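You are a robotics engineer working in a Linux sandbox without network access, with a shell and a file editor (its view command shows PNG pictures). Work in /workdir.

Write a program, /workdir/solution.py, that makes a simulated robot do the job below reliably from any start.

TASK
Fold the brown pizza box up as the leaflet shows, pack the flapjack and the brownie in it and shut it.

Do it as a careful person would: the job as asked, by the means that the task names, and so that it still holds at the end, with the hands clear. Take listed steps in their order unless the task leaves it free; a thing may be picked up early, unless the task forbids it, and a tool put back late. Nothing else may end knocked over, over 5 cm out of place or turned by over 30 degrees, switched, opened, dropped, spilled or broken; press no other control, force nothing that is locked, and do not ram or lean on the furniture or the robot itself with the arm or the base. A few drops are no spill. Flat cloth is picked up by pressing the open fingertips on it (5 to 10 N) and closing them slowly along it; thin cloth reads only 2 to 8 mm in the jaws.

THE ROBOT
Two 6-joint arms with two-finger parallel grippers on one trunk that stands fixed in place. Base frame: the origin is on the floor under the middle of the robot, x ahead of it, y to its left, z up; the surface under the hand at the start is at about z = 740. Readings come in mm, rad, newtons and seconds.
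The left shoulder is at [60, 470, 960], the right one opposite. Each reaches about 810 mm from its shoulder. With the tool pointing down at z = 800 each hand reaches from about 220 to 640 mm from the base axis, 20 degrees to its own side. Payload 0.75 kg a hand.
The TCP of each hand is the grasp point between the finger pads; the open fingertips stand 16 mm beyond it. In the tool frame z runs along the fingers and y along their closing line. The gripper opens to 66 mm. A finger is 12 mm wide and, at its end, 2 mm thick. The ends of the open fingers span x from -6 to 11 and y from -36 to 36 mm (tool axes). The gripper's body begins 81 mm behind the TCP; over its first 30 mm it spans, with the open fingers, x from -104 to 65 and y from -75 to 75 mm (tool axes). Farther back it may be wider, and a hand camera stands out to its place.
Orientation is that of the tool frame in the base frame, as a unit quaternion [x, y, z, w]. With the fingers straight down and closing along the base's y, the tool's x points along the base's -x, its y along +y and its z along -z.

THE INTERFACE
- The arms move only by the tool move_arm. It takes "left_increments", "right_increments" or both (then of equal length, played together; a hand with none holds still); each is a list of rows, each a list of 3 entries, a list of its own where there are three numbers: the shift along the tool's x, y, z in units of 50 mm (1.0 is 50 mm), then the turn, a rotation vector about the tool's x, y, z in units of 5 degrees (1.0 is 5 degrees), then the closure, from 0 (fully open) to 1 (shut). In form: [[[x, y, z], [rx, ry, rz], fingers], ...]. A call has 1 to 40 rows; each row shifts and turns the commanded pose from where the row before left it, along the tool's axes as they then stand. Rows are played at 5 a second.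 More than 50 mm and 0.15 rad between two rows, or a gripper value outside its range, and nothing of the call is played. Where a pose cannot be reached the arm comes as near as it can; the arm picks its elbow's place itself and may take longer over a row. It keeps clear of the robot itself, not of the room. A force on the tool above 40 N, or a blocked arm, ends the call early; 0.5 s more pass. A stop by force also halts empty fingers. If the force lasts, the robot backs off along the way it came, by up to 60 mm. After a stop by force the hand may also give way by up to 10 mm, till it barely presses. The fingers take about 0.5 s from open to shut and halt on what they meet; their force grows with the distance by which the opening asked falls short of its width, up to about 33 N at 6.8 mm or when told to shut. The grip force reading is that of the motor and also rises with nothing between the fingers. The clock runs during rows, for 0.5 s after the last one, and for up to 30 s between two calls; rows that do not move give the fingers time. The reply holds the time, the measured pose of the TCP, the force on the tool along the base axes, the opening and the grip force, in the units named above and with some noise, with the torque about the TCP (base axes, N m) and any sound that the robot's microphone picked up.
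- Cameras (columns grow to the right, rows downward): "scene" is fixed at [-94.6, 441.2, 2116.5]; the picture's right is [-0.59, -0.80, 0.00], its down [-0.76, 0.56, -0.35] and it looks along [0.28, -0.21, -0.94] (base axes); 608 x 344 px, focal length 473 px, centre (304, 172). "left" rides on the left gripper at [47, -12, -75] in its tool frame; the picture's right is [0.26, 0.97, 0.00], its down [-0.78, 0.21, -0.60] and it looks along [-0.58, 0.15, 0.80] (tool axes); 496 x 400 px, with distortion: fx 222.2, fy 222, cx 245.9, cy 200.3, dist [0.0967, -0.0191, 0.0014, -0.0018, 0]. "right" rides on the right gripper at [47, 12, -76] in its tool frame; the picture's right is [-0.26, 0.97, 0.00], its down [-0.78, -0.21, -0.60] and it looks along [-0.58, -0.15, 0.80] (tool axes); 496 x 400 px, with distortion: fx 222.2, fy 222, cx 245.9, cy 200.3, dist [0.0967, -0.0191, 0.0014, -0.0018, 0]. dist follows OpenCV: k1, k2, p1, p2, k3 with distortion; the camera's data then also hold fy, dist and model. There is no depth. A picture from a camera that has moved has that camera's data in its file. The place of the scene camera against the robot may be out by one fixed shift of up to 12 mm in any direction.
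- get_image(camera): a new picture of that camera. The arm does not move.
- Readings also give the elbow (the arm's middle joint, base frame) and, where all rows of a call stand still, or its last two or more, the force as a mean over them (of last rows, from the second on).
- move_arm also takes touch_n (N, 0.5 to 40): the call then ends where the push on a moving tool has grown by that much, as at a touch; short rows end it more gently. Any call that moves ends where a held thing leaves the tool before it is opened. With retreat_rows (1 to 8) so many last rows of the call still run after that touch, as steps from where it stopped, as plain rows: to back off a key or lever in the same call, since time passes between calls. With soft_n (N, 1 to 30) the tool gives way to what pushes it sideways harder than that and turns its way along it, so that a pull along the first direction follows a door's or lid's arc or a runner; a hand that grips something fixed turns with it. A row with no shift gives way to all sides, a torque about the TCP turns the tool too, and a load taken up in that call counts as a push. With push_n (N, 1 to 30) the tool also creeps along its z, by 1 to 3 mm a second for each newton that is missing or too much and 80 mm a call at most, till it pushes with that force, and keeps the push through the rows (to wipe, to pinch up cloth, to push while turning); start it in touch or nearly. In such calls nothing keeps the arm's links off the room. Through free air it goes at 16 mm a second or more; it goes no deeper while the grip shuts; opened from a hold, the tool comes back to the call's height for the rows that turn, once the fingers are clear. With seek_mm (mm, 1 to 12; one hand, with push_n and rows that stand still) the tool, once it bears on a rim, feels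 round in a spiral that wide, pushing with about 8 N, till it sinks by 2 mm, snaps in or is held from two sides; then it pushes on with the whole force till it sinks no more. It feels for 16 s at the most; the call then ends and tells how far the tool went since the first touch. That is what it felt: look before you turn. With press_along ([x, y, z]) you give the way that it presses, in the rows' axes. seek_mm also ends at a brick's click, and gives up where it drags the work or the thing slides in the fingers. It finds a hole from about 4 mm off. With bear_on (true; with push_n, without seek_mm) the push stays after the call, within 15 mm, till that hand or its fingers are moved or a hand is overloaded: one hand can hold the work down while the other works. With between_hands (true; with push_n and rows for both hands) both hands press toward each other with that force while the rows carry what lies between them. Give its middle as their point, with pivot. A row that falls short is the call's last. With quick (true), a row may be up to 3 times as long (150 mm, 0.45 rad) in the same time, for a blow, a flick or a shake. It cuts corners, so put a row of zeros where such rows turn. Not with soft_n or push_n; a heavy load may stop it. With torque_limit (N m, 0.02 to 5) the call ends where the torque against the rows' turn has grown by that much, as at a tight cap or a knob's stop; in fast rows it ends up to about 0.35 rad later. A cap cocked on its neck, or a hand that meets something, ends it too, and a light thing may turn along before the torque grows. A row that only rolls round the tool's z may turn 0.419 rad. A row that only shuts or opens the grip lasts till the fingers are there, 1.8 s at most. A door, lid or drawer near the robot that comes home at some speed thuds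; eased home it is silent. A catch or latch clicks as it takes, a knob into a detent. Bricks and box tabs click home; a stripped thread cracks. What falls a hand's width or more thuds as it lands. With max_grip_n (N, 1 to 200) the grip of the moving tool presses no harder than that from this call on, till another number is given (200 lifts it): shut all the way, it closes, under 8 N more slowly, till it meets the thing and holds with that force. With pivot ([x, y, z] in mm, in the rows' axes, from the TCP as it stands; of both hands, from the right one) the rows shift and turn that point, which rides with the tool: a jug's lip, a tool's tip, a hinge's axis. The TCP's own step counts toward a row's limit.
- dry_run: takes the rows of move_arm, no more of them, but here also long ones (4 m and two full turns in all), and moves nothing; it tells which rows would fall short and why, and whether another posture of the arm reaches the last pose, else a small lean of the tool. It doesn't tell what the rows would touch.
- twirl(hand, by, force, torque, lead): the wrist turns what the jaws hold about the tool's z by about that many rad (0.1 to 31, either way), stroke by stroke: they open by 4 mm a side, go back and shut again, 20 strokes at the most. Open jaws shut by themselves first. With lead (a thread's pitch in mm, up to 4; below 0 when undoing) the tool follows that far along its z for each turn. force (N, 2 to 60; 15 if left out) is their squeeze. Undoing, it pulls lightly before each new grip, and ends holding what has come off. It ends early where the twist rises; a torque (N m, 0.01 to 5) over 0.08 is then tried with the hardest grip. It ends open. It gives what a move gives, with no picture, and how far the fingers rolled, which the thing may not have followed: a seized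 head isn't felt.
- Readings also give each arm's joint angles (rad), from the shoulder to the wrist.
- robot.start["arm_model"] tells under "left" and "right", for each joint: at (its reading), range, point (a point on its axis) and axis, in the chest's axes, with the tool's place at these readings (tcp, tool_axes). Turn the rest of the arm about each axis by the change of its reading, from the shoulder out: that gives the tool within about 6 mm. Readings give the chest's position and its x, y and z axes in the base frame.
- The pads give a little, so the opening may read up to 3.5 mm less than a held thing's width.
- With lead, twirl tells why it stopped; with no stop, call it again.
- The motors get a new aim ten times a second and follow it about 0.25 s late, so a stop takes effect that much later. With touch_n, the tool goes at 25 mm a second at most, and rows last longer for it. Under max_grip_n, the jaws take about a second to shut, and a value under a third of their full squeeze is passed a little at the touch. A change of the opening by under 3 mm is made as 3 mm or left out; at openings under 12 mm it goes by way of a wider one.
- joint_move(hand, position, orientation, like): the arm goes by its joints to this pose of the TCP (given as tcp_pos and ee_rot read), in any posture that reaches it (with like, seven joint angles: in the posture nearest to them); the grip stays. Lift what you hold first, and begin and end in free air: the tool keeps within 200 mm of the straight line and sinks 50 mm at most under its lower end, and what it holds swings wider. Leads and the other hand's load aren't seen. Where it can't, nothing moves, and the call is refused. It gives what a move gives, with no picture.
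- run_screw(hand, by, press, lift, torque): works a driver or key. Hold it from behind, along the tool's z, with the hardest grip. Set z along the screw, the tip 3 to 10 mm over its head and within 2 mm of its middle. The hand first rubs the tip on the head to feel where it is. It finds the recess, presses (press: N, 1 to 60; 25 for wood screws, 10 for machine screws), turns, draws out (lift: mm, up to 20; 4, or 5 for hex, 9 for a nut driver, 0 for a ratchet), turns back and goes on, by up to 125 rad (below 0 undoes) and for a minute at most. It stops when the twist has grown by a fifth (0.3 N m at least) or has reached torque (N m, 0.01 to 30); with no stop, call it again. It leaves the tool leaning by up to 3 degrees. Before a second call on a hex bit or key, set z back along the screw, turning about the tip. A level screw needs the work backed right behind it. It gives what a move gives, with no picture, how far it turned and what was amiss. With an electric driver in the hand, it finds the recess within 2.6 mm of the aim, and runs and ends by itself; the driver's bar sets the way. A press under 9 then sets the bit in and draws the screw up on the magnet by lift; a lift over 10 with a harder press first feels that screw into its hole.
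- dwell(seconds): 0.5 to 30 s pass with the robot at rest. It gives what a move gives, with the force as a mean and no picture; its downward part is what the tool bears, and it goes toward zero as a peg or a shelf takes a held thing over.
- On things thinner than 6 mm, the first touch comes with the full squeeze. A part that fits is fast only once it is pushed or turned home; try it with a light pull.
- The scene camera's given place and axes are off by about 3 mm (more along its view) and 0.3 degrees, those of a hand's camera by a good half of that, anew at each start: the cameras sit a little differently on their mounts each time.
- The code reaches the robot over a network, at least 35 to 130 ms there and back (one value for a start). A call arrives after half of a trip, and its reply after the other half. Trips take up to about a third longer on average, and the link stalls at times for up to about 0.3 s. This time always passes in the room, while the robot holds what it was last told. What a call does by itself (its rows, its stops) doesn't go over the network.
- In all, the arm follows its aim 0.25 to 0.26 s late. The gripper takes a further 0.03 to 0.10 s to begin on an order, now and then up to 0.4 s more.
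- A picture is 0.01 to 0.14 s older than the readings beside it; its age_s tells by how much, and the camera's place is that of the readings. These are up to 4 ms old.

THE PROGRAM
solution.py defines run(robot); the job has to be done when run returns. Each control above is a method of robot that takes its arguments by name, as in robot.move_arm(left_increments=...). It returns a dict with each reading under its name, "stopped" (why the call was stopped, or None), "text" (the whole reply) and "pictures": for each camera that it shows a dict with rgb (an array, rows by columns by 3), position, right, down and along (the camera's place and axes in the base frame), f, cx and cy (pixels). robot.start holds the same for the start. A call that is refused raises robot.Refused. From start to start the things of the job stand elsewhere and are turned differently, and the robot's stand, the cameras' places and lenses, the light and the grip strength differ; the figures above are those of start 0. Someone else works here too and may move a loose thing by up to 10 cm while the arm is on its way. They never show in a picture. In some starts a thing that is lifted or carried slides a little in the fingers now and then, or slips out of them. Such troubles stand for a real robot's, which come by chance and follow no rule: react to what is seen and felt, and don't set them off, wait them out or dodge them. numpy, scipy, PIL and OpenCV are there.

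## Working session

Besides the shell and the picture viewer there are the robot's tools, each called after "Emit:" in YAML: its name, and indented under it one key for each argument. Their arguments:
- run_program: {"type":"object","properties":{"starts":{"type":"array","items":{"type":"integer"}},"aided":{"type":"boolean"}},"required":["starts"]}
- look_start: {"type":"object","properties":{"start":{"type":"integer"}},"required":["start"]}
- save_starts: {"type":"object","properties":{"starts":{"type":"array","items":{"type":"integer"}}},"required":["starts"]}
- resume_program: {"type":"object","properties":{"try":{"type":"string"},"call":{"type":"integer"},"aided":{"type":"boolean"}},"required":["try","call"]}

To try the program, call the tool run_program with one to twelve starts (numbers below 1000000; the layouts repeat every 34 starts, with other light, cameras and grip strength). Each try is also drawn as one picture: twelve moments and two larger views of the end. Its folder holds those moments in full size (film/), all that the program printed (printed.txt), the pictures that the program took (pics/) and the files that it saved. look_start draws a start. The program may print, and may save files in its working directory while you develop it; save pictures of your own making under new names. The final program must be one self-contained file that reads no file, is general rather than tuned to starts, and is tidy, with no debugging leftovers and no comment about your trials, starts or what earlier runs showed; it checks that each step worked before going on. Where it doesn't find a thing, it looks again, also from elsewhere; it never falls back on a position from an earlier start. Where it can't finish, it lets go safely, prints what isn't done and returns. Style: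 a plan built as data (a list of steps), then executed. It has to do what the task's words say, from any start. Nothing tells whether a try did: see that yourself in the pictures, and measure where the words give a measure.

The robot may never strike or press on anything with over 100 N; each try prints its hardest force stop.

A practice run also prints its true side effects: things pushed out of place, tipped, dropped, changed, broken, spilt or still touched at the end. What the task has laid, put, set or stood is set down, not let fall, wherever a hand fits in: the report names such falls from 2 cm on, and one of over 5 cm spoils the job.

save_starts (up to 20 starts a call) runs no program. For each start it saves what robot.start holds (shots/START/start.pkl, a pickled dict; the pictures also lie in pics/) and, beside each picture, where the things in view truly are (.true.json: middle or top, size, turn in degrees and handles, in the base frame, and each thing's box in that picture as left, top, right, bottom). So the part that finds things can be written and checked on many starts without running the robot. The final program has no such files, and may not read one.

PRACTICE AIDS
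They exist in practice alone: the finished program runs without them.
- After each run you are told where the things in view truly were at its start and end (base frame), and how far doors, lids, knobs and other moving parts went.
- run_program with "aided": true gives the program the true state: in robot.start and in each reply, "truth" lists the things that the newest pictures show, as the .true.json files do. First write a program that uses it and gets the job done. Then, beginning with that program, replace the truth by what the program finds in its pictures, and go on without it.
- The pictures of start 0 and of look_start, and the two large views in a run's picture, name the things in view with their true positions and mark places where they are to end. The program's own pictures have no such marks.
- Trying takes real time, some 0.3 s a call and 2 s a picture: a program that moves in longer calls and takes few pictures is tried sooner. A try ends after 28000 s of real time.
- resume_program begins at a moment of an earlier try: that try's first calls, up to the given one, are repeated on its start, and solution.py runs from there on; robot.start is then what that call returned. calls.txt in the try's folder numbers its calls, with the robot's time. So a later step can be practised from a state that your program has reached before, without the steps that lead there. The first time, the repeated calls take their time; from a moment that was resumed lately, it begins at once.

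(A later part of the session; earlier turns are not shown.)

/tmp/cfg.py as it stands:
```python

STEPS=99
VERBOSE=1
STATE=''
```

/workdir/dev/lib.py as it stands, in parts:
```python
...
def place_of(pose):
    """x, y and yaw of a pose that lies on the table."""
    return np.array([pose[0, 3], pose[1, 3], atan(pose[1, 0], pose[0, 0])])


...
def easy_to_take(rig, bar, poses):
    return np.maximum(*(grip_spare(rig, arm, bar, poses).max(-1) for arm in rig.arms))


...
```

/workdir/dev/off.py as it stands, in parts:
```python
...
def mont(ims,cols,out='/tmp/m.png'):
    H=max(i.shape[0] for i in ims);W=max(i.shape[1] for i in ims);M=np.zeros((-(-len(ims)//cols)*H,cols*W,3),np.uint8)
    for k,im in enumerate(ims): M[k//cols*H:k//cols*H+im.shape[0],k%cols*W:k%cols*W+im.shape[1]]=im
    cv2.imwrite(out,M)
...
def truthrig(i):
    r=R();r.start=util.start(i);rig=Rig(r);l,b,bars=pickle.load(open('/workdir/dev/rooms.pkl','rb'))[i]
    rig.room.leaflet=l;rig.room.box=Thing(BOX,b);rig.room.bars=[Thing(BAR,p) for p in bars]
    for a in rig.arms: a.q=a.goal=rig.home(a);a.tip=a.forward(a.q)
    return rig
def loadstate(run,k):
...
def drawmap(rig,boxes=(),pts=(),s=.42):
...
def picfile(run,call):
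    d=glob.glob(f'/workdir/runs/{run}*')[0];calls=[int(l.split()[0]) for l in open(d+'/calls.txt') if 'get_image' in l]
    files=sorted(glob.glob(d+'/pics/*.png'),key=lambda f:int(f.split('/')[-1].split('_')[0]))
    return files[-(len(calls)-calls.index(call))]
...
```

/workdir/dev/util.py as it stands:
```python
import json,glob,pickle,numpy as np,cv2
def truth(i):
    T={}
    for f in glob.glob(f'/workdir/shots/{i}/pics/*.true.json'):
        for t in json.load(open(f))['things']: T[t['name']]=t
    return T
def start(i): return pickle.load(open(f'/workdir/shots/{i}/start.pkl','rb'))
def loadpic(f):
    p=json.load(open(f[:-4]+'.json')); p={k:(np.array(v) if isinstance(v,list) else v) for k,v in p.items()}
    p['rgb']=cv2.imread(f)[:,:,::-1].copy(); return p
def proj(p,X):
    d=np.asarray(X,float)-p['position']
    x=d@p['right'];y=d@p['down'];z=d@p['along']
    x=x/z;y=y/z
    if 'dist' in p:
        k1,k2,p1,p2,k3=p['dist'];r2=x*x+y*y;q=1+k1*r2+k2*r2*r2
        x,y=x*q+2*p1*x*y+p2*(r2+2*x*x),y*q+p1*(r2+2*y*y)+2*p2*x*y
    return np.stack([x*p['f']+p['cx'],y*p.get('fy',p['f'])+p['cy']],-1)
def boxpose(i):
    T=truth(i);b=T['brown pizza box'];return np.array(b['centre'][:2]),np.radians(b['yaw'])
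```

```bash
cd /workdir; cat src/k_bars.py src/l_run.py dev/tail.py dev/go.py
```

```text
# ---------------------------------------------------------------- handling the bars

BAR_GRIP = 4.0                         # well under what dents them
RELEASE = 60.0                         # the opening that frees one
LIFT = 35.0
GRIP_CHOICES = grid((-20, 0, 20), range(-50, 51, 10), (0, 180)).T          # along the bar, tilt, roll
GRIPS = shift(0, GRIP_CHOICES[0], 4 + 5 * sin(abs(GRIP_CHOICES[1]))) @ pointing(90, *GRIP_CHOICES[1:])
GRIP_COSTS = abs(GRIP_CHOICES[0]) / 5 + abs(GRIP_CHOICES[1]) / 12


def spare_at(rig, arm, poses, gap, bar):
    """How much an arm has to spare with its hand at each of the poses, where it may touch only that bar."""
    spare = np.minimum(arm.solve(poses)[1], ENOUGH)
    able = spare > 0
    if able.any():
        balls = placed(poses[able], hand_balls(gap))
        room = np.minimum(rig.room.clearance(balls), 2 * apart(balls, thinned(rig.room.loose_balls(bar), 12)) + 8)
        spare[able] = np.minimum(spare[able], room.min(1))
    return spare


def grip_spare(rig, arm, bar, poses, which=slice(None)):
    """For each pose of a bar and each grip, how much the arm has to spare in taking it or laying it down so."""
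    hands = poses[..., None, :, :] @ GRIPS[which]
    spare = np.minimum(*(spare_at(rig, arm, shift(z=z) @ hands, OPEN, bar) for z in (0, 50))) - GRIP_COSTS[which]
    return np.minimum(spare, rig.room.clearance(placed(poses, BAR_BALLS)).min(-1, keepdims=True) + 18)


def bar_room(rig, bar, poses):
    """How much room a bar has on the table at each of the poses."""
    balls = placed(poses, BAR_BALLS)
    room = np.minimum(rig.room.clearance(balls, low=True), apart(balls, thinned(rig.room.loose_balls(bar), 12)) + 8)
    return np.minimum(room, rig.room.support(balls[..., :3]) - 15).min(-1)


def settle(rig, arm, way):
    """Go to a waypoint, and tell the shift that makes up for how far off the fingers come to rest."""
    rig.go(arm, [replace(way, rest=1)])
    return shift(*(way.pose - arm.tip)[:3, 3].clip(-4, 4) / 2)


def check_bar(arm):
    if not arm.holds_bar:
        raise Trouble(f'the {arm.name} hand has no bar in it')


def take_bar(rig, arm, bar, grip):
    rig.travel_to(arm, shift(z=50) @ bar.pose @ grip, OPEN)
    rig.confirm(arm, bar)
    correction = settle(rig, arm, Way(shift(z=22) @ bar.pose @ grip))
    rig.confirm(arm, bar)
    pose = correction @ bar.pose @ grip
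    rig.go(arm, [Way(shift(z=22) @ pose), Way(pose, pace=8)])
    rig.go(arm, [Way(pose, 0, rest=7)], max_grip_n=BAR_GRIP)
    check_bar(arm)
    rig.go(arm, [Way(shift(z=LIFT) @ pose, 0, pace=8)])
    check_bar(arm)


def lay_bar(rig, arm, bar, grip, target, height):
    """Carry the bar that is held to so high over its target, lower it, let go and rise again."""
    pose = target @ grip
    rig.travel_to(arm, shift(z=height) @ pose, 0, bar, grip)
    pose = settle(rig, arm, Way(shift(z=15) @ pose, 0, pace=12)) @ pose
    check_bar(arm)
    rig.go(arm, [Way(pose, 0, pace=4, rest=1)])
    rig.go(arm, [Way(pose, RELEASE, rest=4)])
    bar.expect_place(place_of(target), 6, 4)
    rig.go(arm, [Way(shift(z=max(height, 50)) @ pose, RELEASE, pace=12)], max_grip_n=FULL_GRIP)


def move_bar(rig, arm, bar, grip, target, height):
    """Take a bar to the target. If that fails while the bar is still held, it is laid back."""
    bar.lost = True
    take_bar(rig, arm, bar, grip)
    try:
        lay_bar(rig, arm, bar, grip, target, height)
    except Trouble:
        if arm.holds_bar:
            arm.sync()
            lay_bar(rig, arm, bar, grip, bar.pose, LIFT)
        else:
            bar.expect_place(place_of(arm.tip @ inv(grip)), 30, 30)
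        raise


def parking_options(rig, bar, needs, clear_for):
    """Score, arm, grip and pose for laying a bar where it is clear of more than so many of the needs,
    or where the other arm can take it on."""
    poses = on_table(*grid(range(200, 760, 30), range(-760, 950, 30), range(0, 180, 30)).T)
    poses = poses[rig.room.support(poses[:, :3, 3]) > 55]
    poses = poses[bar_room(rig, bar, poses) > 15]
    gaps = np.array([bar_gap(poses[:, None], thinned(floor, 12), on_table(*places[::-2].T)).min(1) for floor, places in needs])
    lasts = (np.minimum.accumulate(gaps) > BAR_GAP + 12).sum(0)
    merit = np.where(lasts == len(needs), 25 + gaps.min(0).clip(0, 70) / 10, 8 * lasts / len(needs))
    merit[lasts <= clear_for] = -np.inf
    picks = {arm: grip_spare(rig, arm, bar, bar.pose) for arm in rig.arms}
    for arm, pick in picks.items():
        worth = merit
        if pick.max() > 0 and picks[rig.other(arm)].max() < 6 and not bar.handed_on:
            ease = grip_spare(rig, rig.other(arm), bar, poses, GRIP_CHOICES[0] == 0).max(-1)
            worth = np.maximum(merit, np.where(ease > 10, 10 + ease / 4, -np.inf))
        spots, worth = poses[np.isfinite(worth)], worth[np.isfinite(worth)]
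        for k, about in itertools.product(np.flatnonzero(pick > 0), (0, 180)):
            targets = spots @ turn('z', about)
            spare = np.minimum(grip_spare(rig, arm, bar, targets, [k])[:, 0], pick[k])
            turned = abs(wrap(atan(targets[:, 1, 0], targets[:, 0, 0]) - bar.state[2]))
            effort = norm((targets - bar.pose)[:, :3, 3], axis=1) / 120 + turned / 60 + np.maximum(14 - spare, 0) ** 2 / 12
            scores = np.where(spare > 3, worth - effort, -np.inf)
            yield from ((scores[n], arm, GRIPS[k], targets[n]) for n in np.argsort(-scores)[:2] if spare[n] > 3)


def park(rig, bar, needs):
    """Lay a bar aside if it is in the way of one of the needs and there is a better place. Tells whether it did."""
    clashes = [k for k, need in enumerate(needs) if in_the_way(bar, *need)]
    if not clashes:
        return False
    options = sorted(parking_options(rig, bar, needs, clashes[0]), key=lambda option: -option[0])
    for _, arm, grip, target in options[:8]:
        start, end = (arm.solve(shift(z=LIFT) @ pose @ grip)[0] for pose in (bar.pose, target))
        if rig.route(arm, start, end, 0, bar, grip) is not None:
            move_bar(rig, arm, bar, grip, target, LIFT)
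            rig.confirm(arm, bar)
            bar.lost, bar.handed_on = False, any(in_the_way(bar, *need) for need in needs)
            rig.go_home(arm)
            return True
    bar.parking *= 3
    return False


def easy_to_take(rig, bar, poses):
    return np.maximum(*(grip_spare(rig, arm, bar, poses).max(-1) for arm in rig.arms))


def nudge(rig, bar):
    """Push a bar along the table with two fingertips, to where it is easier to take."""
    options = []
    for heading, half, gap in ((0, 26, 60), (180, 26, 60), (90, 62.5, 32), (270, 62.5, 32)):
        side = bar.pose @ turn('z', heading)
        tilt, roll = grid(range(-55, 31, 5), (0, 180)).T
        hands = shift(-half - 6 - 12 * np.tan(np.radians(abs(tilt.clip(max=0)))), 0, 4 + 5 * sin(abs(tilt))) @ pointing(0, tilt, roll)
        for far, veer in grid((30, 55, 80, 110), (-.2, 0, .2)):
            moves = [shift(y=1 / np.radians(veer)) @ turn('z', veer * s) @ shift(y=-1 / np.radians(veer)) if veer else shift(s)
                     for s in np.linspace(0, far, 6)]
            poses = side @ np.array(moves) @ turn('z', -heading)
            room = bar_room(rig, bar, poses)
            if room[1:].min() < min(10, room[0]):
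                continue
            gain = easy_to_take(rig, bar, poses[-1])
            before = [shift(z=45) @ side @ shift(-12), side @ shift(-12)]
            line = np.array(before + [side @ move for move in moves] + [shift(z=45) @ side @ moves[-1] @ shift(-8)])
            for arm in rig.arms:
                spare = spare_at(rig, arm, line[:, None] @ hands, gap, bar).min(0) - abs(tilt) / 12
                score = min(gain, 14) + min(spare.max(), 10) - far / 40 - abs(veer) * 5
                if spare.max() > 0:
                    options.append((score, arm, line @ hands[spare.argmax()], gap, poses[-1]))
    if not options:
        raise Trouble('a bar is out of reach')
    _, arm, line, gap, target = max(options, key=lambda option: option[0])
    line, target = inv(bar.pose) @ line, inv(bar.pose) @ target
    bar.lost = True
    rig.travel_to(arm, bar.pose @ line[0], gap)
    rig.confirm(arm, bar)
    rig.go(arm, [Way(pose, gap, pace=8) for pose in line[1:]], bar.pose)
    bar.expect_place(place_of(bar.pose @ target), 8, 5)
    rig.go_home(arm)


class Pack(Step):
    """Lay a bar across the base of the box."""
    order = ('put', 'leave')

    def __init__(self, bar, v):
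        self.title, self.bar, self.slot = 'pack a bar', bar, shift(0, v, CARD) @ turn('z', 90)
        self.laid = False

    def parts(self, angles):
        return [(self.packing(grip, cost, about) for grip, cost in zip(GRIPS, GRIP_COSTS) for about in (0, 180))]

    def packing(self, grip, cost, about):
        put, pick = self.slot @ turn('z', about) @ grip, self.bar.pose @ grip
        return Role({'put': [Way(shift(z=75) @ put, 0), Way(put, 0)], 'leave': [Way(shift(z=75) @ put, RELEASE)]}, cost,
                    {'pick': [Way(shift(z=50) @ pick), Way(pick)]})

    def perform(self, rig, hand):
        grip = inv(self.bar.pose) @ hand.role.elsewhere['pick'][-1].pose
        move_bar(rig, hand.arm, self.bar, grip, rig.room.box.pose @ hand.role.beats['put'][-1].pose @ inv(grip), 75)
        self.laid = True
        rig.room.bars.remove(self.bar)

    def done(self, rig):
        return self.laid


# ---------------------------------------------------------------- the plan and carrying it out

ATTEMPTS = 4
PREPARATIONS = 10                      # moves of the box or the bars ahead of one step


def make_plan(bars):
    """The leaflet's steps, with the bars packed before the lid is shut."""
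    return [
        *[Crease(f'{side} wall', 57.7, 89, 85, [f'{side} front ear', f'{side} back ear']) for side in SIDES],
        *[Ear(side, end) for end in ('front', 'back') for side in SIDES],
        RaiseFront(),
        RollFront(),
        *[Crease(f'{side} wing', 50, 91, 86) for side in SIDES],
        Crease('flap', 50, 62, 45),
        RaiseLid(),
        *[Pack(bar, v) for bar, v in zip(bars, (37, -27))],
        Shut(),
    ]


def prepare(rig, stations, steps):
    """Bring the box to where the first of the steps can be done, with no bar in the way. Gives its cast."""
    room, moves = rig.room, 0
    for _ in range(PREPARATIONS):
        for bar in room.bars:
            if bar.lost:
                seek_bar(rig, bar)
        awkward = [bar for bar in room.bars if easy_to_take(rig, bar, bar.pose) < 6]
        if awkward:
            nudge(rig, awkward[0])
            continue
        needs = stations.needs(steps, stations.choose(steps, moves))
        if any(park(rig, bar, needs) for bar in list(room.bars)):
            continue
        floor, places = needs[0]
        if any(in_the_way(bar, floor, places) for bar in room.bars):
            raise Trouble('a bar is in the way')
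        if len(places) == 1:
            return Casting(rig, steps[0], room.box.angles).best(places[0])
        Slide().along(rig, places)
        rig.withdraw()
        inspect(rig, [{}])
        moves += 1
    raise Trouble('the box did not get to its place')


def carry_out(rig, stations, steps):
    """Do the first of the steps, till it is seen to be done."""
    step = steps[0]
    for _ in range(ATTEMPTS):
        guesses = [{}]
        try:
            cast = prepare(rig, stations, steps)
            guesses += step.mishaps + step.course[-1:]
            lead, *helps = cast.roles
            step.perform(rig, Hand(rig, cast.arm, lead), *(Hand(rig, rig.other(cast.arm), role) for role in helps))
            guesses.reverse()
        except Trouble as trouble:
            print(f'{step.title}: {trouble}')
        rig.withdraw()
        inspect(rig, guesses, step.focus)
        if step.done(rig):
            return
    raise Trouble(f'could not {step.title}')


def run(robot):
    rig = Rig(robot)
    survey(rig)
    plan, stations = make_plan(rig.room.bars), Stations(rig)
    while plan:
        carry_out(rig, stations, plan)
        plan.pop(0)


# ======================================================== development only
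import pickle, base64, time, traceback, io, copy
np.set_printoptions(precision=0, suppress=True, linewidth=200)
LOG = open('log.txt', 'w')
REF = {'': (0, 0), 'right side': (86.5, 0), 'left side': (-86.5, 0), 'back wall': (0, 91.5), 'front wall': (0, -91.5)}
SHORT = {'right side': 'RS', 'left side': 'LS', 'right back ear': 'rb', 'left back ear': 'lb', 'right front ear': 'rf', 'left front ear': 'lf', 'front wall': 'FW', 'wall top': 'WT', 'inner wall': 'IW', 'back wall': 'BW', 'lid': 'LID', 'lid flap': 'FL', 'right lid wing': 'rw', 'left lid wing': 'lw'}
MINE = {'right wall': 'RS', 'left wall': 'LS', 'flap': 'FL', 'right wing': 'rw', 'left wing': 'lw'}
class Proxy:
    def __init__(s, robot, calls=0):
        s.robot, s.calls, s.last, s.start, s.truth, s.old = robot, calls, robot.start, robot.start, None, {}
        s.known, s.place, s.said = [], np.full(3, np.nan), []
    def __getattr__(s, name):
        def call(**kw):
            s.calls += 1
            reply = getattr(s.robot, name)(**kw)
            s.last = {**s.last, **reply}
            if reply.get('truth'):
                s.truth = reply['truth']; place = true_place_now()
                if np.isfinite(place).all(): s.place = place
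                s.truth = list({x['name']: x for x in s.known + reply['truth']}.values()); s.known = s.truth
            if reply.get('stopped'): log('  STOPPED', reply['stopped'])
            for line in reply.get('text', '').splitlines():
                if not line.startswith(('time', 'left_', 'right_', 'chest', 'stopped in', 'left joints allow', 'right joints allow')) and name != 'get_image' and line.strip() and line not in s.said: log('  >', line[:200]); s.said += [line] * ('heard' not in line)
            return reply
        return call
P = None
def log(*a): print(f"[{P.calls} {P.last['time_s']:.0f}s]", *a, file=LOG, flush=True)
def true_place(): return P.place
def true_place_now():
    t = {x['name'][16:]: x for x in P.truth or [] if x['name'].startswith('brown pizza box')}
    A = np.array([REF[k] for k in REF if k in t]); B = np.array([t[k].get('pivot', t[k]['centre'])[:2] for k in REF if k in t])
    if len(A) < 2: return np.full(3, np.nan)
    a = A - A.mean(0); b = B - B.mean(0); ang = atan((a[:, 0] * b[:, 1] - a[:, 1] * b[:, 0]).sum(), (a * b).sum())
    return np.r_[B.mean(0) - turn('z', ang)[:2, :2] @ A.mean(0), ang]
def true_angles():
    t = {x['name'][16:]: x for x in P.truth or [] if x['name'].startswith('brown pizza box')}
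    return {SHORT[k]: t[k]['now'] for k in SHORT if k in t}
def changes():
    now = true_angles(); now.update(zip(('x', 'y', 'yaw'), true_place()))
    for x in P.truth or []:
        if x['name'] in ('flapjack', 'brownie'): now.update({x['name'][0] + k: v for k, v in zip(('x', 'y', 'z', 'yaw', 'tilt'), [*x['centre'], x['yaw'], x['tilt']])})
        if x['name'] == 'brown pizza box': now['tilt'] = x['tilt']
    out = {k: v for k, v in now.items() if abs(v - P.old.get(k, 0)) > 1.5}
    P.old.update(out)
    return ' '.join(f'{k}={v:.0f}' for k, v in out.items())
def belief(rig):
    b = rig.room.box; t = true_angles(); mine = {MINE.get(k) or SHORT.get(k): v for k, v in b.angles.items()}
    if not t: return f'{b.state[:3]} ' + ' '.join(f'{k}={v:.0f}' for k, v in mine.items() if k and abs(v) > 3)
    return f'err {b.state[:3] - true_place()} ' + ' '.join(f'{k}:{mine[k]:.0f}/{v:.0f}' for k, v in t.items() if abs(mine[k] - v) > 2.5)
def wrap_fn(owner, name, before=None, after=None):
    f = getattr(owner, name) if owner else globals()[name]
    def g(*a, **k):
        if before: before(*a, **k)
        try: r = f(*a, **k)
        except Trouble as t:
            if not getattr(t, 'logged', 0): log(f'  TROUBLE in {name}: {t}', changes()); t.logged = 1
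            raise
        if after: after(r, *a, **k)
        return r
    setattr(owner, name, g) if owner else globals().__setitem__(name, g)
def force(arm): return np.array(P.last[arm.name + '_wrist_force'])
def after_play(r, h, beat, *a, **k):
    if VERBOSE: log(f'   {h.arm.name[0]} {beat} lag{h.lag} F{h.frame[:3, :3].T @ force(h.arm)} w{h.arm.width:.0f}', changes())
wrap_fn(Hand, 'play', after=after_play)
wrap_fn(Hand, 'come')
wrap_fn(Hand, 'hold_down', after=lambda r, h, *a, **k: VERBOSE and log(f'   held F{force(h.arm)} load{h.arm.load}', changes()))
wrap_fn(Crease, 'finger', after=lambda r, s, h: VERBOSE and log(f'    finger {np.array(r)} F{force(h.arm)}', changes()))
wrap_fn(Rig, 'confirm', after=lambda r, rig, arm, thing: VERBOSE and log(f'   {arm.name[0]} confirm', belief(rig) if thing.shape is BOX else thing.state[:3], changes()))
wrap_fn(Rig, 'withdraw')
def before_sync(a):
    if hasattr(a, 'sent'):
        v = to_vector(inv(a.sent) @ a.command(a.q))
        if norm(v[:3]) > 9: log('   sync', a.name, v)
wrap_fn(Arm, 'sync', before=before_sync)
wrap_fn(None, 'inspect', after=lambda r, rig, *a: log('  inspect', belief(rig), '|', changes()))
wrap_fn(None, 'seek_bar', after=lambda r, rig, bar, *a: log('  seek_bar', bar.state[:3], changes()))
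wrap_fn(None, 'seek_box', before=lambda *a: log('  seek_box'))
wrap_fn(None, 'park', after=lambda r, rig, bar, s: r and log('  park at', bar.state[:3], bar.handed_on, changes()))
wrap_fn(None, 'nudge', before=lambda rig, bar: log('  nudge', bar.state[:3]), after=lambda r, rig, bar: log('  nudged', bar.state[:3], changes()))
wrap_fn(None, 'take_bar', after=lambda r, rig, arm, *a: log(f'  took w{arm.width} f{P.last[arm.name + "_grasp_force"]}', changes()))
wrap_fn(None, 'lay_bar', after=lambda r, rig, arm, *a: log('  laid', changes()))
wrap_fn(Slide, 'along', before=lambda s, rig, path: log('  slide', path[0], '->', path[-1]), after=lambda r, s, rig, path: log('  slid to', rig.room.box.state[:3], changes()))
wrap_fn(None, 'prepare', after=lambda c, rig, st, steps: log(f'  cast {c.arm.name} spare {c.spare:.0f} at', rig.room.box.state[:3]))
for cls in (Crease, Ear, RaiseFront, RollFront, RaiseLid, Shut, Pack): wrap_fn(cls, 'perform')
def dump(rig, plan):
    def thing(t): return dict(vars(t), shape=t.shape is BOX)
    bars = list(dict.fromkeys(rig.room.bars + [s.bar for s in plan if isinstance(s, Pack)]))
    return dict(calls=P.calls, arms=[dict(vars(a)) for a in rig.arms], leaflet=rig.room.leaflet, box=thing(rig.room.box), bars=[thing(b) for b in bars],
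                loose=len(rig.room.bars), left=len(plan), packs=[bars.index(s.bar) for s in plan if isinstance(s, Pack)], old=P.old)
def restore(d):
    def thing(v):
        t = Thing(BOX if v['shape'] else BAR, (0, 0, 0)); vars(t).update({k: x for k, x in v.items() if k != 'shape'}); return t
    rig = Rig.__new__(Rig); rig.robot, rig.heard, rig.arms = P, '', []
    for v in d['arms']:
        a = Arm.__new__(Arm); vars(a).update(v); rig.arms.append(a)
    rig.room = Room([a.shoulder for a in rig.arms]); rig.room.leaflet = d['leaflet']; rig.room.box = thing(d['box'])
    bars = [thing(b) for b in d['bars']]; rig.room.bars = bars[:d['loose']]; P.old = d['old']
    return rig, make_plan(([None, None] + [bars[k] for k in d['packs']])[-2:])[-d['left']:]
def run(robot):
    global P
    d = pickle.loads(base64.b64decode(STATE)) if STATE else None
    P = Proxy(robot, d['calls'] if d else 0)
    try:
        if d: rig, plan = restore(d)
        else:
            rig = Rig(P); survey(rig); plan = make_plan(rig.room.bars)
            log('survey', belief(rig), [b.state[:3] for b in rig.room.bars], changes())
        stations = Stations(rig)
        for _ in range(STEPS):
            if not plan: log('ALL DONE'); break
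            pickle.dump(dump(rig, plan), open(f'state{15 - len(plan)}.pkl', 'wb'))
            log(f'== {15 - len(plan)} {plan[0].title}')
            carry_out(rig, stations, plan); plan.pop(0)
        pickle.dump(dump(rig, plan), open(f'state{15 - len(plan)}.pkl', 'wb'))
    except Exception:
        print('FAILED', traceback.format_exc()[-700:], file=LOG, flush=True)
    P.get_image(camera='scene'); log('end', changes())
"""go.py [steps] [verbose] [run_dir step] : build a development solution.py"""
import sys,subprocess,base64,pickle,glob
steps=int(sys.argv[1]) if len(sys.argv)>1 else 99
verbose=int(sys.argv[2]) if len(sys.argv)>2 else 1
state=''
if len(sys.argv)>4:
    d=glob.glob(f'/workdir/runs/{sys.argv[3]}*')[0];raw=open(f'{d}/state{sys.argv[4]}.pkl','rb').read();state=base64.b64encode(raw).decode()
    print('resume',d.split('/')[-1],'call',pickle.loads(raw)['calls'])
extra=open(sys.argv[5]).read() if len(sys.argv)>5 else ''
open('/tmp/cfg.py','w').write(f'\nSTEPS={steps}\nVERBOSE={verbose}\nSTATE={state!r}\n'+extra)
subprocess.run(['/workdir/dev/b.sh','dev/tail.py','/tmp/cfg.py'])
```

```bash
cd /workdir; cat dev/lg.sh dev/sm.sh dev/off.py; ls runs | tail -12; dev/sm.sh 062 | cut -c1-220
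```

```text
#!/bin/bash
# lg.sh run-prefix [from [to]]
cd /workdir; for d in runs/$1*; do echo "## $d"; sed 's/  */ /g; s/\. / /g; s/\.\]/]/g; s/\[ /[/g; s/-0 /0 /g; s/-0\]/0]/g; s/ (the readings are.*//; s/the force on the tool passed its limit/force/' $d/log.txt | grep -v "joints allow" | sed -n "${2:-1},${3:-400}p" | cut -c1-${W:-170}; done
#!/bin/bash
# sm.sh run-prefix : only the notable lines of the logs
cd /workdir; for d in runs/$1*; do echo "## $d"; sed 's/  */ /g; s/\. / /g; s/\.\]/]/g; s/\[ /[/g; s/-0 /0 /g; s/-0\]/0]/g; s/ (the readings are.*//; s/the force on the tool passed its limit/force/' $d/log.txt | awk '/== /{h=$0;n++} /TROUBLE|STOPPED|seek_box|nudge|heard: [^c]|Error|Trouble|ALL DONE/{if(h)print h;h="";print} /inspect/{c[n]++; if(c[n]>0) last=$0} / slide /{s++} / park /{p++} END{print last; print "slides",s,"parks",p}' | cut -c1-${W:-150} | head -${2:-30}; done
"""offline helpers"""
import sys,time,pickle,glob,json;sys.path.insert(0,'/workdir/dev')
import util,flatfit
from lib import *
np.set_printoptions(precision=1,suppress=True,linewidth=200)
class R: pass
def true_place(i): return place_of(flatfit.true_box(list(util.truth(i%34).values())))
def load(run):
    r=R();r.start=pickle.load(open(run+'/start.pkl','rb'));rig=Rig(r);arms={a.name:a for a in rig.arms}
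    return rig,[View(p,arms.get(n)) for p,n,q in pickle.load(open(run+'/views.pkl','rb'))]
def overlay(view,shape,state,pose=None,s=1):
    pose=view.pose if pose is None else pose
    im=cv2.resize(view.rgb.astype(np.uint8)[:,:,::-1],None,fx=s,fy=s,interpolation=cv2.INTER_CUBIC)
    pts,owner,out,tg=match_outline(view,shape,state,pose,3)
    u=view.project(apply(shape.parts(state)[owner],pts[:,None])[:,0],pose)
    for p,t in zip(u,tg):
        ok=np.isfinite(t[0]) and norm(t-p)<1.3
        cv2.circle(im,(int((p[0]+.5)*s),int((p[1]+.5)*s)),1 if s>1 else 0,(0,255,0) if ok else (0,0,255),-1)
    return im
def mont(ims,cols,out='/tmp/m.png'):
    H=max(i.shape[0] for i in ims);W=max(i.shape[1] for i in ims);M=np.zeros((-(-len(ims)//cols)*H,cols*W,3),np.uint8)
    for k,im in enumerate(ims): M[k//cols*H:k//cols*H+im.shape[0],k%cols*W:k%cols*W+im.shape[1]]=im
    cv2.imwrite(out,M)
def loadcal(run):
    rig,views=load(run);c,p=pickle.load(open(run+'/cal.pkl','rb'))
    for a,(o,cam,s) in zip(rig.arms,c): a.offset,a.camera,a.seat=o,cam,s
    rig.room.box=Thing(BOX,p);return rig,views
RUNS=sorted(r[:-8] for r in glob.glob('runs/04[56]_start*/cal.pkl'))
def loadroom(run):
    rig,views=loadcal(run);l,e,b,bars=pickle.load(open(run+'/room.pkl','rb'));rig.room.leaflet=l;rig.room.bars=[Thing(BAR,p) for p in bars];return rig,views
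def truthrig(i):
    r=R();r.start=util.start(i);rig=Rig(r);l,b,bars=pickle.load(open('/workdir/dev/rooms.pkl','rb'))[i]
    rig.room.leaflet=l;rig.room.box=Thing(BOX,b);rig.room.bars=[Thing(BAR,p) for p in bars]
    for a in rig.arms: a.q=a.goal=rig.home(a);a.tip=a.forward(a.q)
    return rig
def loadstate(run,k):
    d=pickle.load(open(glob.glob(f'/workdir/runs/{run}*')[0]+f'/state{k}.pkl','rb'))
    def thing(v):
        t=Thing(BOX if v['shape'] else BAR,(0,0,0));vars(t).update({k:x for k,x in v.items() if k!='shape'});return t
    rig=Rig.__new__(Rig);rig.heard,rig.arms='',[]
    for v in d['arms']:
        a=Arm.__new__(Arm);vars(a).update(v);rig.arms.append(a)
    rig.room=Room([a.shoulder for a in rig.arms]);rig.room.leaflet=d['leaflet'];rig.room.box=thing(d['box'])
    bars=[thing(b) for b in d['bars']];rig.room.bars=bars[:d['loose']]
    return rig,make_plan(([None,None]+[bars[k] for k in d['packs']])[-2:])[-d['left']:]
def pic(run,n,rig):
    f=glob.glob(f'/workdir/runs/{run}*/pics/{n:03d}_*.png')[0];name=f[:-4].split('_')[-1]
    return View(util.loadpic(f),{a.name:a for a in rig.arms}.get(name))
def drawmap(rig,boxes=(),pts=(),s=.42):
    "top view: x up, y left"
    im=np.full((int(1000*s),int(1500*s),3),255,np.uint8)
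    def px(p): p=np.atleast_2d(p);return np.round(np.c_[(900-p[:,1])*s,(950-p[:,0])*s]).astype(np.int32)
    def poly(T,P,c,fill=False):
        q=px(apply(T,with_column(np.array(P,float),0)))
        cv2.fillPoly(im,[q],c) if fill else cv2.polylines(im,[q],True,c,1)
    L=rig.room.leaflet;poly(L,[(-450,-650),(250,-650),(250,650),(-450,650)],(225,225,225),1);poly(L,[(0,-210),(190,-210),(190,210),(0,210)],(200,120,0),1)
    poly(np.eye(4),[(175,-900),(175,900)],(0,0,0))
    for a in rig.arms: cv2.circle(im,tuple(map(int,px(a.shoulder)[0])),int(600*s),(150,150,150),1)
    for p,c in pts:
        for q in px(p): cv2.circle(im,tuple(map(int,q)),1,c,-1)
    for k,(st,c) in enumerate(list(boxes)+[(rig.room.box.state,(0,90,160))]):
        for part,pan in zip(BOX.parts(st),BOX.panels.values()): poly(part,pan.outline,c)
    for b in rig.room.bars: poly(b.pose,BAR.panels['bar'].outline,(0,0,200),1)
    return im
def mockstate(i,k):
    import shutil,os;os.makedirs('/workdir/runs/m',exist_ok=True);shutil.copy(f'/tmp/mock/{i}/state{k}.pkl','/workdir/runs/m/');r=loadstate('m',k);shutil.rmtree('/workdir/runs/m');return r
def picfile(run,call):
    d=glob.glob(f'/workdir/runs/{run}*')[0];calls=[int(l.split()[0]) for l in open(d+'/calls.txt') if 'get_image' in l]
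    files=sorted(glob.glob(d+'/pics/*.png'),key=lambda f:int(f.split('/')[-1].split('_')[0]))
    return files[-(len(calls)-calls.index(call))]
def picc(run,call,rig):
    f=picfile(run,call);return View(util.loadpic(f),{a.name:a for a in rig.arms}.get(f[:-4].split('_')[-1]))
054_start7
055_start12
056_start12
057_start12
058_start12
058_start24
059_start12
060_start12
061_start12
062_start24
062_start3
062_start32
## runs/062_start24
[228 689s] == 7 roll the inner wall over and lock it
[238 713s] nudge [616 -179 -62]
[243 725s] nudged [643 -162 -62] FW=44 bx=645 by=-159
[254 763s] STOPPED stopped in row 4 (right hand): the held thing left the tool; the commanded pose is now the measured one
[265 795s] == 8 fold up the right wing
[275 817s] TROUBLE in perform: the finger slipped off the edge 
[288 850s] TROUBLE in confirm: a thing is not where it was 
[301 883s] TROUBLE in confirm: a thing is not where it was 
[313 915s] TROUBLE in confirm: a thing is not where it was 
 raise Trouble(f'could not {step.title}')
<run_path>.Trouble: could not fold up the right wing
[319 932s] inspect err [1 1 0] WT:67/80 | BW=0 LID=0 x=396 yaw=20 tilt=0
slides 5 parks 1
## runs/062_start3
[33 103s] == 0 fold up the right wall
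[33 103s] nudge [619 -189 44]
[38 120s] nudged [592 -210 50] bx=586 by=-215 byaw=-131
[228 706s] == 7 roll the inner wall over and lock it
[253 764s] TROUBLE in seek_bar: a bar was not found 
[271 803s] TROUBLE in seek_bar: a bar was not found 
[289 841s] TROUBLE in seek_bar: a bar was not found 
[307 880s] TROUBLE in seek_bar: a bar was not found 
 raise Trouble(f'could not {step.title}')
<run_path>.Trouble: could not roll the inner wall over and lock it
[310 886s] inspect err [1 3 0] lb:94/88 rf:94/88 | 
slides 4 parks 1
## runs/062_start32
[33 102s] == 0 fold up the right wall
[33 102s] TROUBLE in prepare: a bar is in the way 
[36 137s] TROUBLE in prepare: a bar is in the way 
[39 172s] TROUBLE in prepare: a bar is in the way 
[42 206s] TROUBLE in prepare: a bar is in the way 
 raise Trouble(f'could not {step.title}')
<run_path>.Trouble: could not fold up the right wall
[45 241s] inspect err [-3 -2 0] | 
slides  parks 
```

```bash
cd /workdir; cat dev/mock.py dev/mock_extra.py dev/mockall.sh dev/sub.py dev/b.sh
```

```text
"""mock.py layout... : run solution.py (development build) on an ideal kinematic robot"""
import sys,os,runpy,time,pickle,util,numpy as np
os.makedirs('/tmp/mock',exist_ok=True)
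src=open(os.environ.get('SRC','/workdir/solution.py')).read()
for i in map(int,sys.argv[1:]):
    os.makedirs(f'/tmp/mock/{i}',exist_ok=True);os.chdir(f'/tmp/mock/{i}')
    G={'__name__':'sol'};import types;m=types.ModuleType('sol');sys.modules['sol']=m;G=m.__dict__
    tail=src.index('# ======================================================== development only')
    exec(src[:tail],G)
    class Mock:
        start=util.start(i%34);t=0;soft=False;rows=0
        def reply(s):
            r={'stopped':None,'text':'heard: click' if s.click else '','time_s':s.t}
            for a in s.rig.arms:
                p=a.forward(a.goal)@G['inv'](G['TIP'])
                r.update({a.name+'_tcp_pos':p[:3,3],a.name+'_ee_rot':G['Rotation'].from_matrix(p[:3,:3]).as_quat(),a.name+'_grip_width':max(a.gap,51 if s.soft else 1.8) if a.gap==0 else a.gap,a.name+'_wrist_force':[0,0,0],a.name+'_grasp_force':0})
            return r
        click=False
        def move_arm(s,max_grip_n=None,**kw):
            if max_grip_n: s.soft=max_grip_n<10
            n={len(v) for k,v in kw.items() if 'incr' in k};assert len(n)==1;n=n.pop();assert 1<=n<=40
            for k,v in kw.items():
                if 'incr' in k:
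                    for sh,ro,g in v: assert np.linalg.norm(sh)<=1 and np.linalg.norm(ro)*5<=8.59 and 0<=g<=1
            s.t+=n/5+.5;return s.reply()
        def dwell(s,seconds): s.t+=seconds;return s.reply()
        def get_image(s,camera): return {'pictures':{camera:s.start['pictures'][camera]}}
    M=Mock()
    def survey(rig):
        M.rig=rig;l,b,bars=pickle.load(open('/workdir/dev/rooms.pkl','rb'))[i%34]
        for a in sorted(rig.arms,key=lambda a:-a.tip[2,3]): rig.go_home(a)
        rig.room.leaflet=l;rig.room.box=G['Thing'](G['BOX'],b);rig.room.bars=[G['Thing'](G['BAR'],p) for p in bars]
    rnd=np.random.default_rng(i)
    def inspect(rig,guesses,focus=(0,0),*a,**k):
        box=rig.room.box;rig.look_over(G['apply'](box.pose,np.array([[*focus,0]]))[0])
        box.expect_angles(guesses[0],1)
        if guesses==[{}]: box.expect_place(box.state[:3]+rnd.normal(size=3)*[3,3,1],1,1)
    G['survey']=survey;G['inspect']=inspect;G['Rig'].confirm=lambda *a,**k:None
    if os.path.exists('/workdir/dev/mock_extra.py'): exec(open('/workdir/dev/mock_extra.py').read(),G)
    exec(src[tail:],G);G['VERBOSE']=0
    t=time.time();G['run'](M);G['LOG'].close()
    L=open('log.txt').read()
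    print(i,'FAIL' if 'FAILED' in L else 'done',f'cpu {time.time()-t:.0f} robot {M.t:.0f}s calls {G["P"].calls}',*(f'{k} {L.count("  "+k+" ")}' for k in('slide','park','nudge','TROUBLE')),flush=True)
    for l in [l for l in L.splitlines() if 'TROUBLE' in l][:3]: print('    ',l[:150])
    if 'FAILED' in L: print('    ',L[L.index('FAILED'):][-300:])
def seek_bar(rig,bar,views=()): bar.lost=False
#!/bin/bash
# mockall.sh layouts... : two at a time, results in /tmp/mockall.txt
cd /workdir; : > /tmp/mockall.txt
printf '%s\n' "$@" | OMP_NUM_THREADS=1 OPENBLAS_NUM_THREADS=1 xargs -P2 -n1 sh -c './py dev/mock.py $0 >> /tmp/mockall.txt 2>&1'
def sub(p,a,b):
    p=p if p.startswith('/') else '/workdir/src/'+p
    s=open(p).read();assert s.count(a)==1,(p,s.count(a),a);open(p,'w').write(s.replace(a,b))
#!/bin/bash
# build lib.py (for offline tests) and solution.py (with optional experiment tail)
cd /workdir; cat src/[a-z]_*.py > dev/lib.py; cat dev/lib.py $@ > solution.py
```

```bash
cd /workdir; dev/lg.sh 062_start24 | awk '/\[265 /{p=1} p' | head -40; echo; dev/lg.sh 062_start3 | awk '/\[228 /{p=1} p' | head -20; ls runs/062_start24
```

```text
[265 795s] inspect err [-1 1 -1] rb:92/89 WT:67/80 | 
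[265 795s] == 8 fold up the right wing
[265 795s] cast left spare 14 at [400 -85 18]
[267 801s] r confirm err [0 1 0] rb:92/89 WT:67/80 
[268 804s] r hold lag[5 2 3] F[-1 0 17] w0 
[270 806s] held F[1 0 30] load[0 0 -32] 
[272 811s] l confirm err [1 1 0] rb:92/89 WT:67/80 
[273 813s] l touch lag[-3 4 1] F[-3 7 20] w65 
[274 815s] l push lag[-5 5 1] F[14 2 2] w66 x=398
[275 817s] l flick lag[-41 6 -18] F[1 -2 -2] w66 x=395 y=-89
[275 817s] finger [123 19] F[2 -1 -2] 
[275 817s] TROUBLE in perform: the finger slipped off the edge 
[281 834s] inspect err [2 1 0] rb:92/89 WT:67/80 | 
[281 834s] cast left spare 14 at [397 -88 20]
[283 840s] r confirm err [1 1 0] rb:92/89 WT:67/80 
[284 843s] r hold lag[-12 8 -8] F[-1 3 10] w0 BW=-3 LID=-6 x=386 yaw=22 tilt=27
[286 846s] held F[-7 -9 31] load[0 0 -24] 
[288 850s] TROUBLE in confirm: a thing is not where it was 
[294 868s] inspect err [1 1 0] rb:92/89 WT:67/80 | BW=0 LID=0 x=395 yaw=20 tilt=0
[294 868s] cast left spare 14 at [396 -88 20]
[296 874s] r confirm err [1 2 0] rb:92/89 WT:67/80 
[297 876s] r hold lag[-8 7 -5] F[-1 1 11] w0 BW=-3 LID=-5 x=386 yaw=22 tilt=27
[299 879s] held F[-4 -2 31] load[0 0 -28] 
[301 883s] TROUBLE in confirm: a thing is not where it was 
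[307 900s] inspect err [1 1 0] rb:91/89 WT:67/80 | BW=0 LID=0 x=395 yaw=20 tilt=0
[307 900s] cast left spare 14 at [396 -88 20]
[309 906s] r confirm err [1 1 0] rb:91/89 WT:67/80 
[310 909s] r hold lag[-10 6 -6] F[-2 3 9] w0 BW=-3 LID=-5 x=386 yaw=22 tilt=27
[311 910s] held F[-6 -8 32] load[0 0 -27] 
[313 915s] TROUBLE in confirm: a thing is not where it was 
[319 932s] inspect err [1 1 0] WT:67/80 | BW=0 LID=0 x=396 yaw=20 tilt=0
FAILED Traceback (most recent call last):
 File "solution.py", line 2346, in run
 carry_out(rig, stations, plan); plan.pop(0)
 ~~~~~~~~~^^^^^^^^^^^^^^^^^^^^^
 File "solution.py", line 2222, in carry_out
 raise Trouble(f'could not {step.title}')
<run_path>.Trouble: could not fold up the right wing

[320 932s] end 

[228 706s] inspect err [-1 2 0] lb:93/88 rf:94/88 | 
[228 706s] == 7 roll the inner wall over and lock it
[228 706s] slide [425 -30 20] -> [380 -120 -3]
[230 712s] r confirm err [-2 3 1] lb:93/88 rf:94/88 
[231 715s] r take lag[-2 -1 -4] F[2 2 -2] w2 x=422 y=-34
[234 720s] r leave lag[1 -2 -1] F[0 0 -1] w30 x=380 y=-122 yaw=-4
[234 720s] slid to [380 -120 -3] 
[238 731s] inspect err [1 2 0] lb:93/88 rf:94/88 | 
[253 764s] TROUBLE in seek_bar: a bar was not found 
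[256 770s] inspect err [1 3 0] lb:93/88 rf:94/88 | 
[271 803s] TROUBLE in seek_bar: a bar was not found 
[274 809s] inspect err [0 2 0] lb:94/88 rf:94/88 | 
[289 841s] TROUBLE in seek_bar: a bar was not found 
[292 847s] inspect err [0 3 0] lb:94/88 rf:94/88 | 
[307 880s] TROUBLE in seek_bar: a bar was not found 
[310 886s] inspect err [1 3 0] lb:94/88 rf:94/88 | 
FAILED Traceback (most recent call last):
 File "solution.py", line 2346, in run
 carry_out(rig, stations, plan); plan.pop(0)
 ~~~~~~~~~^^^^^^^^^^^^^^^^^^^^^
calls.txt
film
film.png
log.txt
pics
printed.txt
solution.py
state0.pkl
state1.pkl
state2.pkl
state3.pkl
state4.pkl
state5.pkl
state6.pkl
state7.pkl
state8.pkl
```

```bash
cd /workdir; cat > /tmp/a.py <<'E'
from off import *
rig,plan=loadstate('062_start24',8)
print(place_of(rig.room.leaflet))
ims=[drawmap(rig)]
for c in (272,283,287,288):
    try: ims.append(cv2.imread(picfile('062_start24',c)))
    except Exception as e: print(c,e)
mont(ims,2)
E
./py /tmp/a.py; sed -n 265,290p runs/062_start24/calls.txt | cut -c1-100
```

```text
[712. 300.   0.]
287 287 is not in list
265 794.6 s move_arm
266 800.7 s move_arm
267 800.8 s get_image
268 804.0 s move_arm
269 805.2 s move_arm
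270 806.4 s move_arm
271 810.8 s move_arm
272 810.8 s get_image
273 813.2 s move_arm
274 815.2 s move_arm
275 817.4 s move_arm
276 820.2 s move_arm
277 824.8 s move_arm
278 829.2 s move_arm
279 831.6 s move_arm
280 831.7 s get_image
281 834.1 s move_arm
282 840.4 s move_arm
283 840.4 s get_image
284 843.4 s move_arm
285 844.6 s move_arm
286 845.8 s move_arm
287 850.1 s move_arm
288 850.1 s get_image
289 852.9 s move_arm
290 857.3 s move_arm
```

View /tmp/m.png

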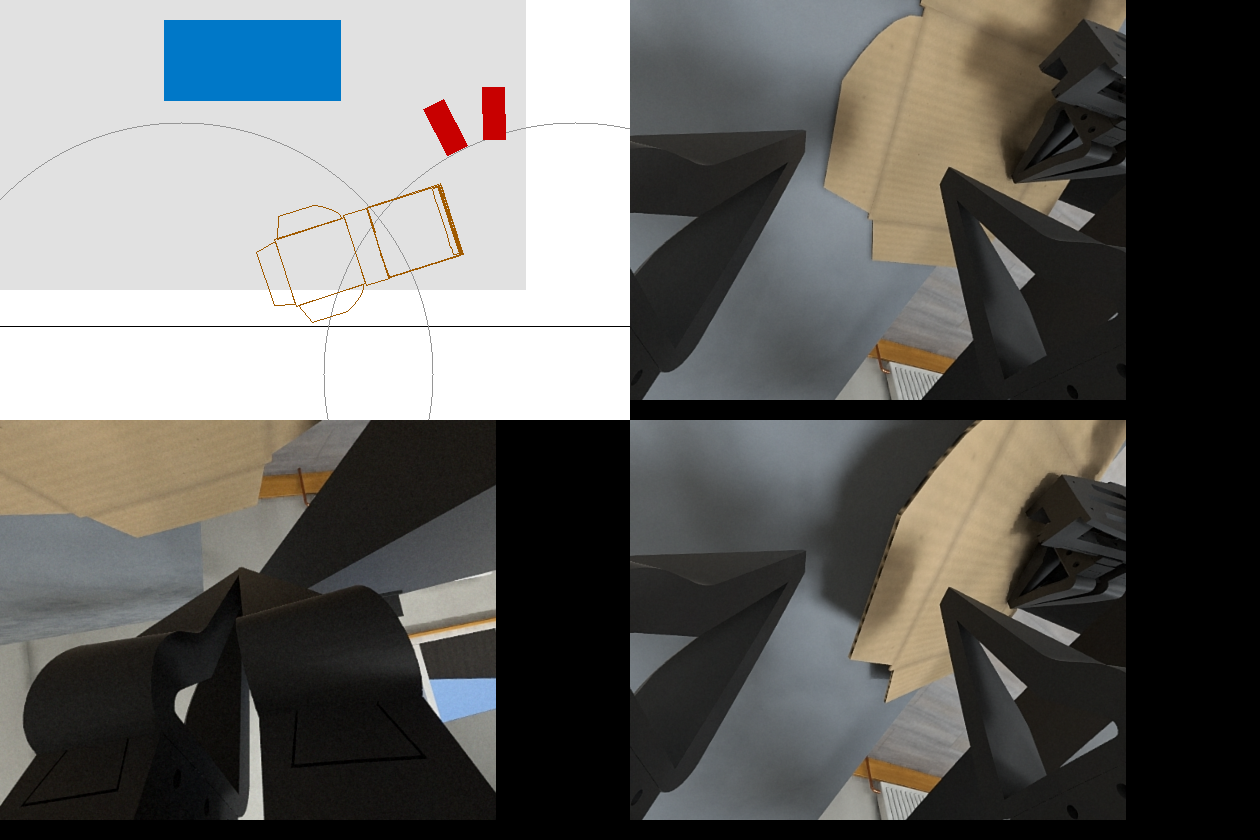

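```bash
cd /workdir; cat > /tmp/a.py <<'E'
from off import *
ims=[]
for i in range(34):
    rig=truthrig(i);im=drawmap(rig,s=.19)
    e=[easy_to_take(rig,b,b.pose) for b in rig.room.bars]
    cv2.putText(im,f'{i}: {e[0]:.0f} {e[1]:.0f}',(2,184),0,.5,(0,0,0),1);ims.append(im)
mont(ims,6)
E
./py /tmp/a.py
```

```text
(no output)
```

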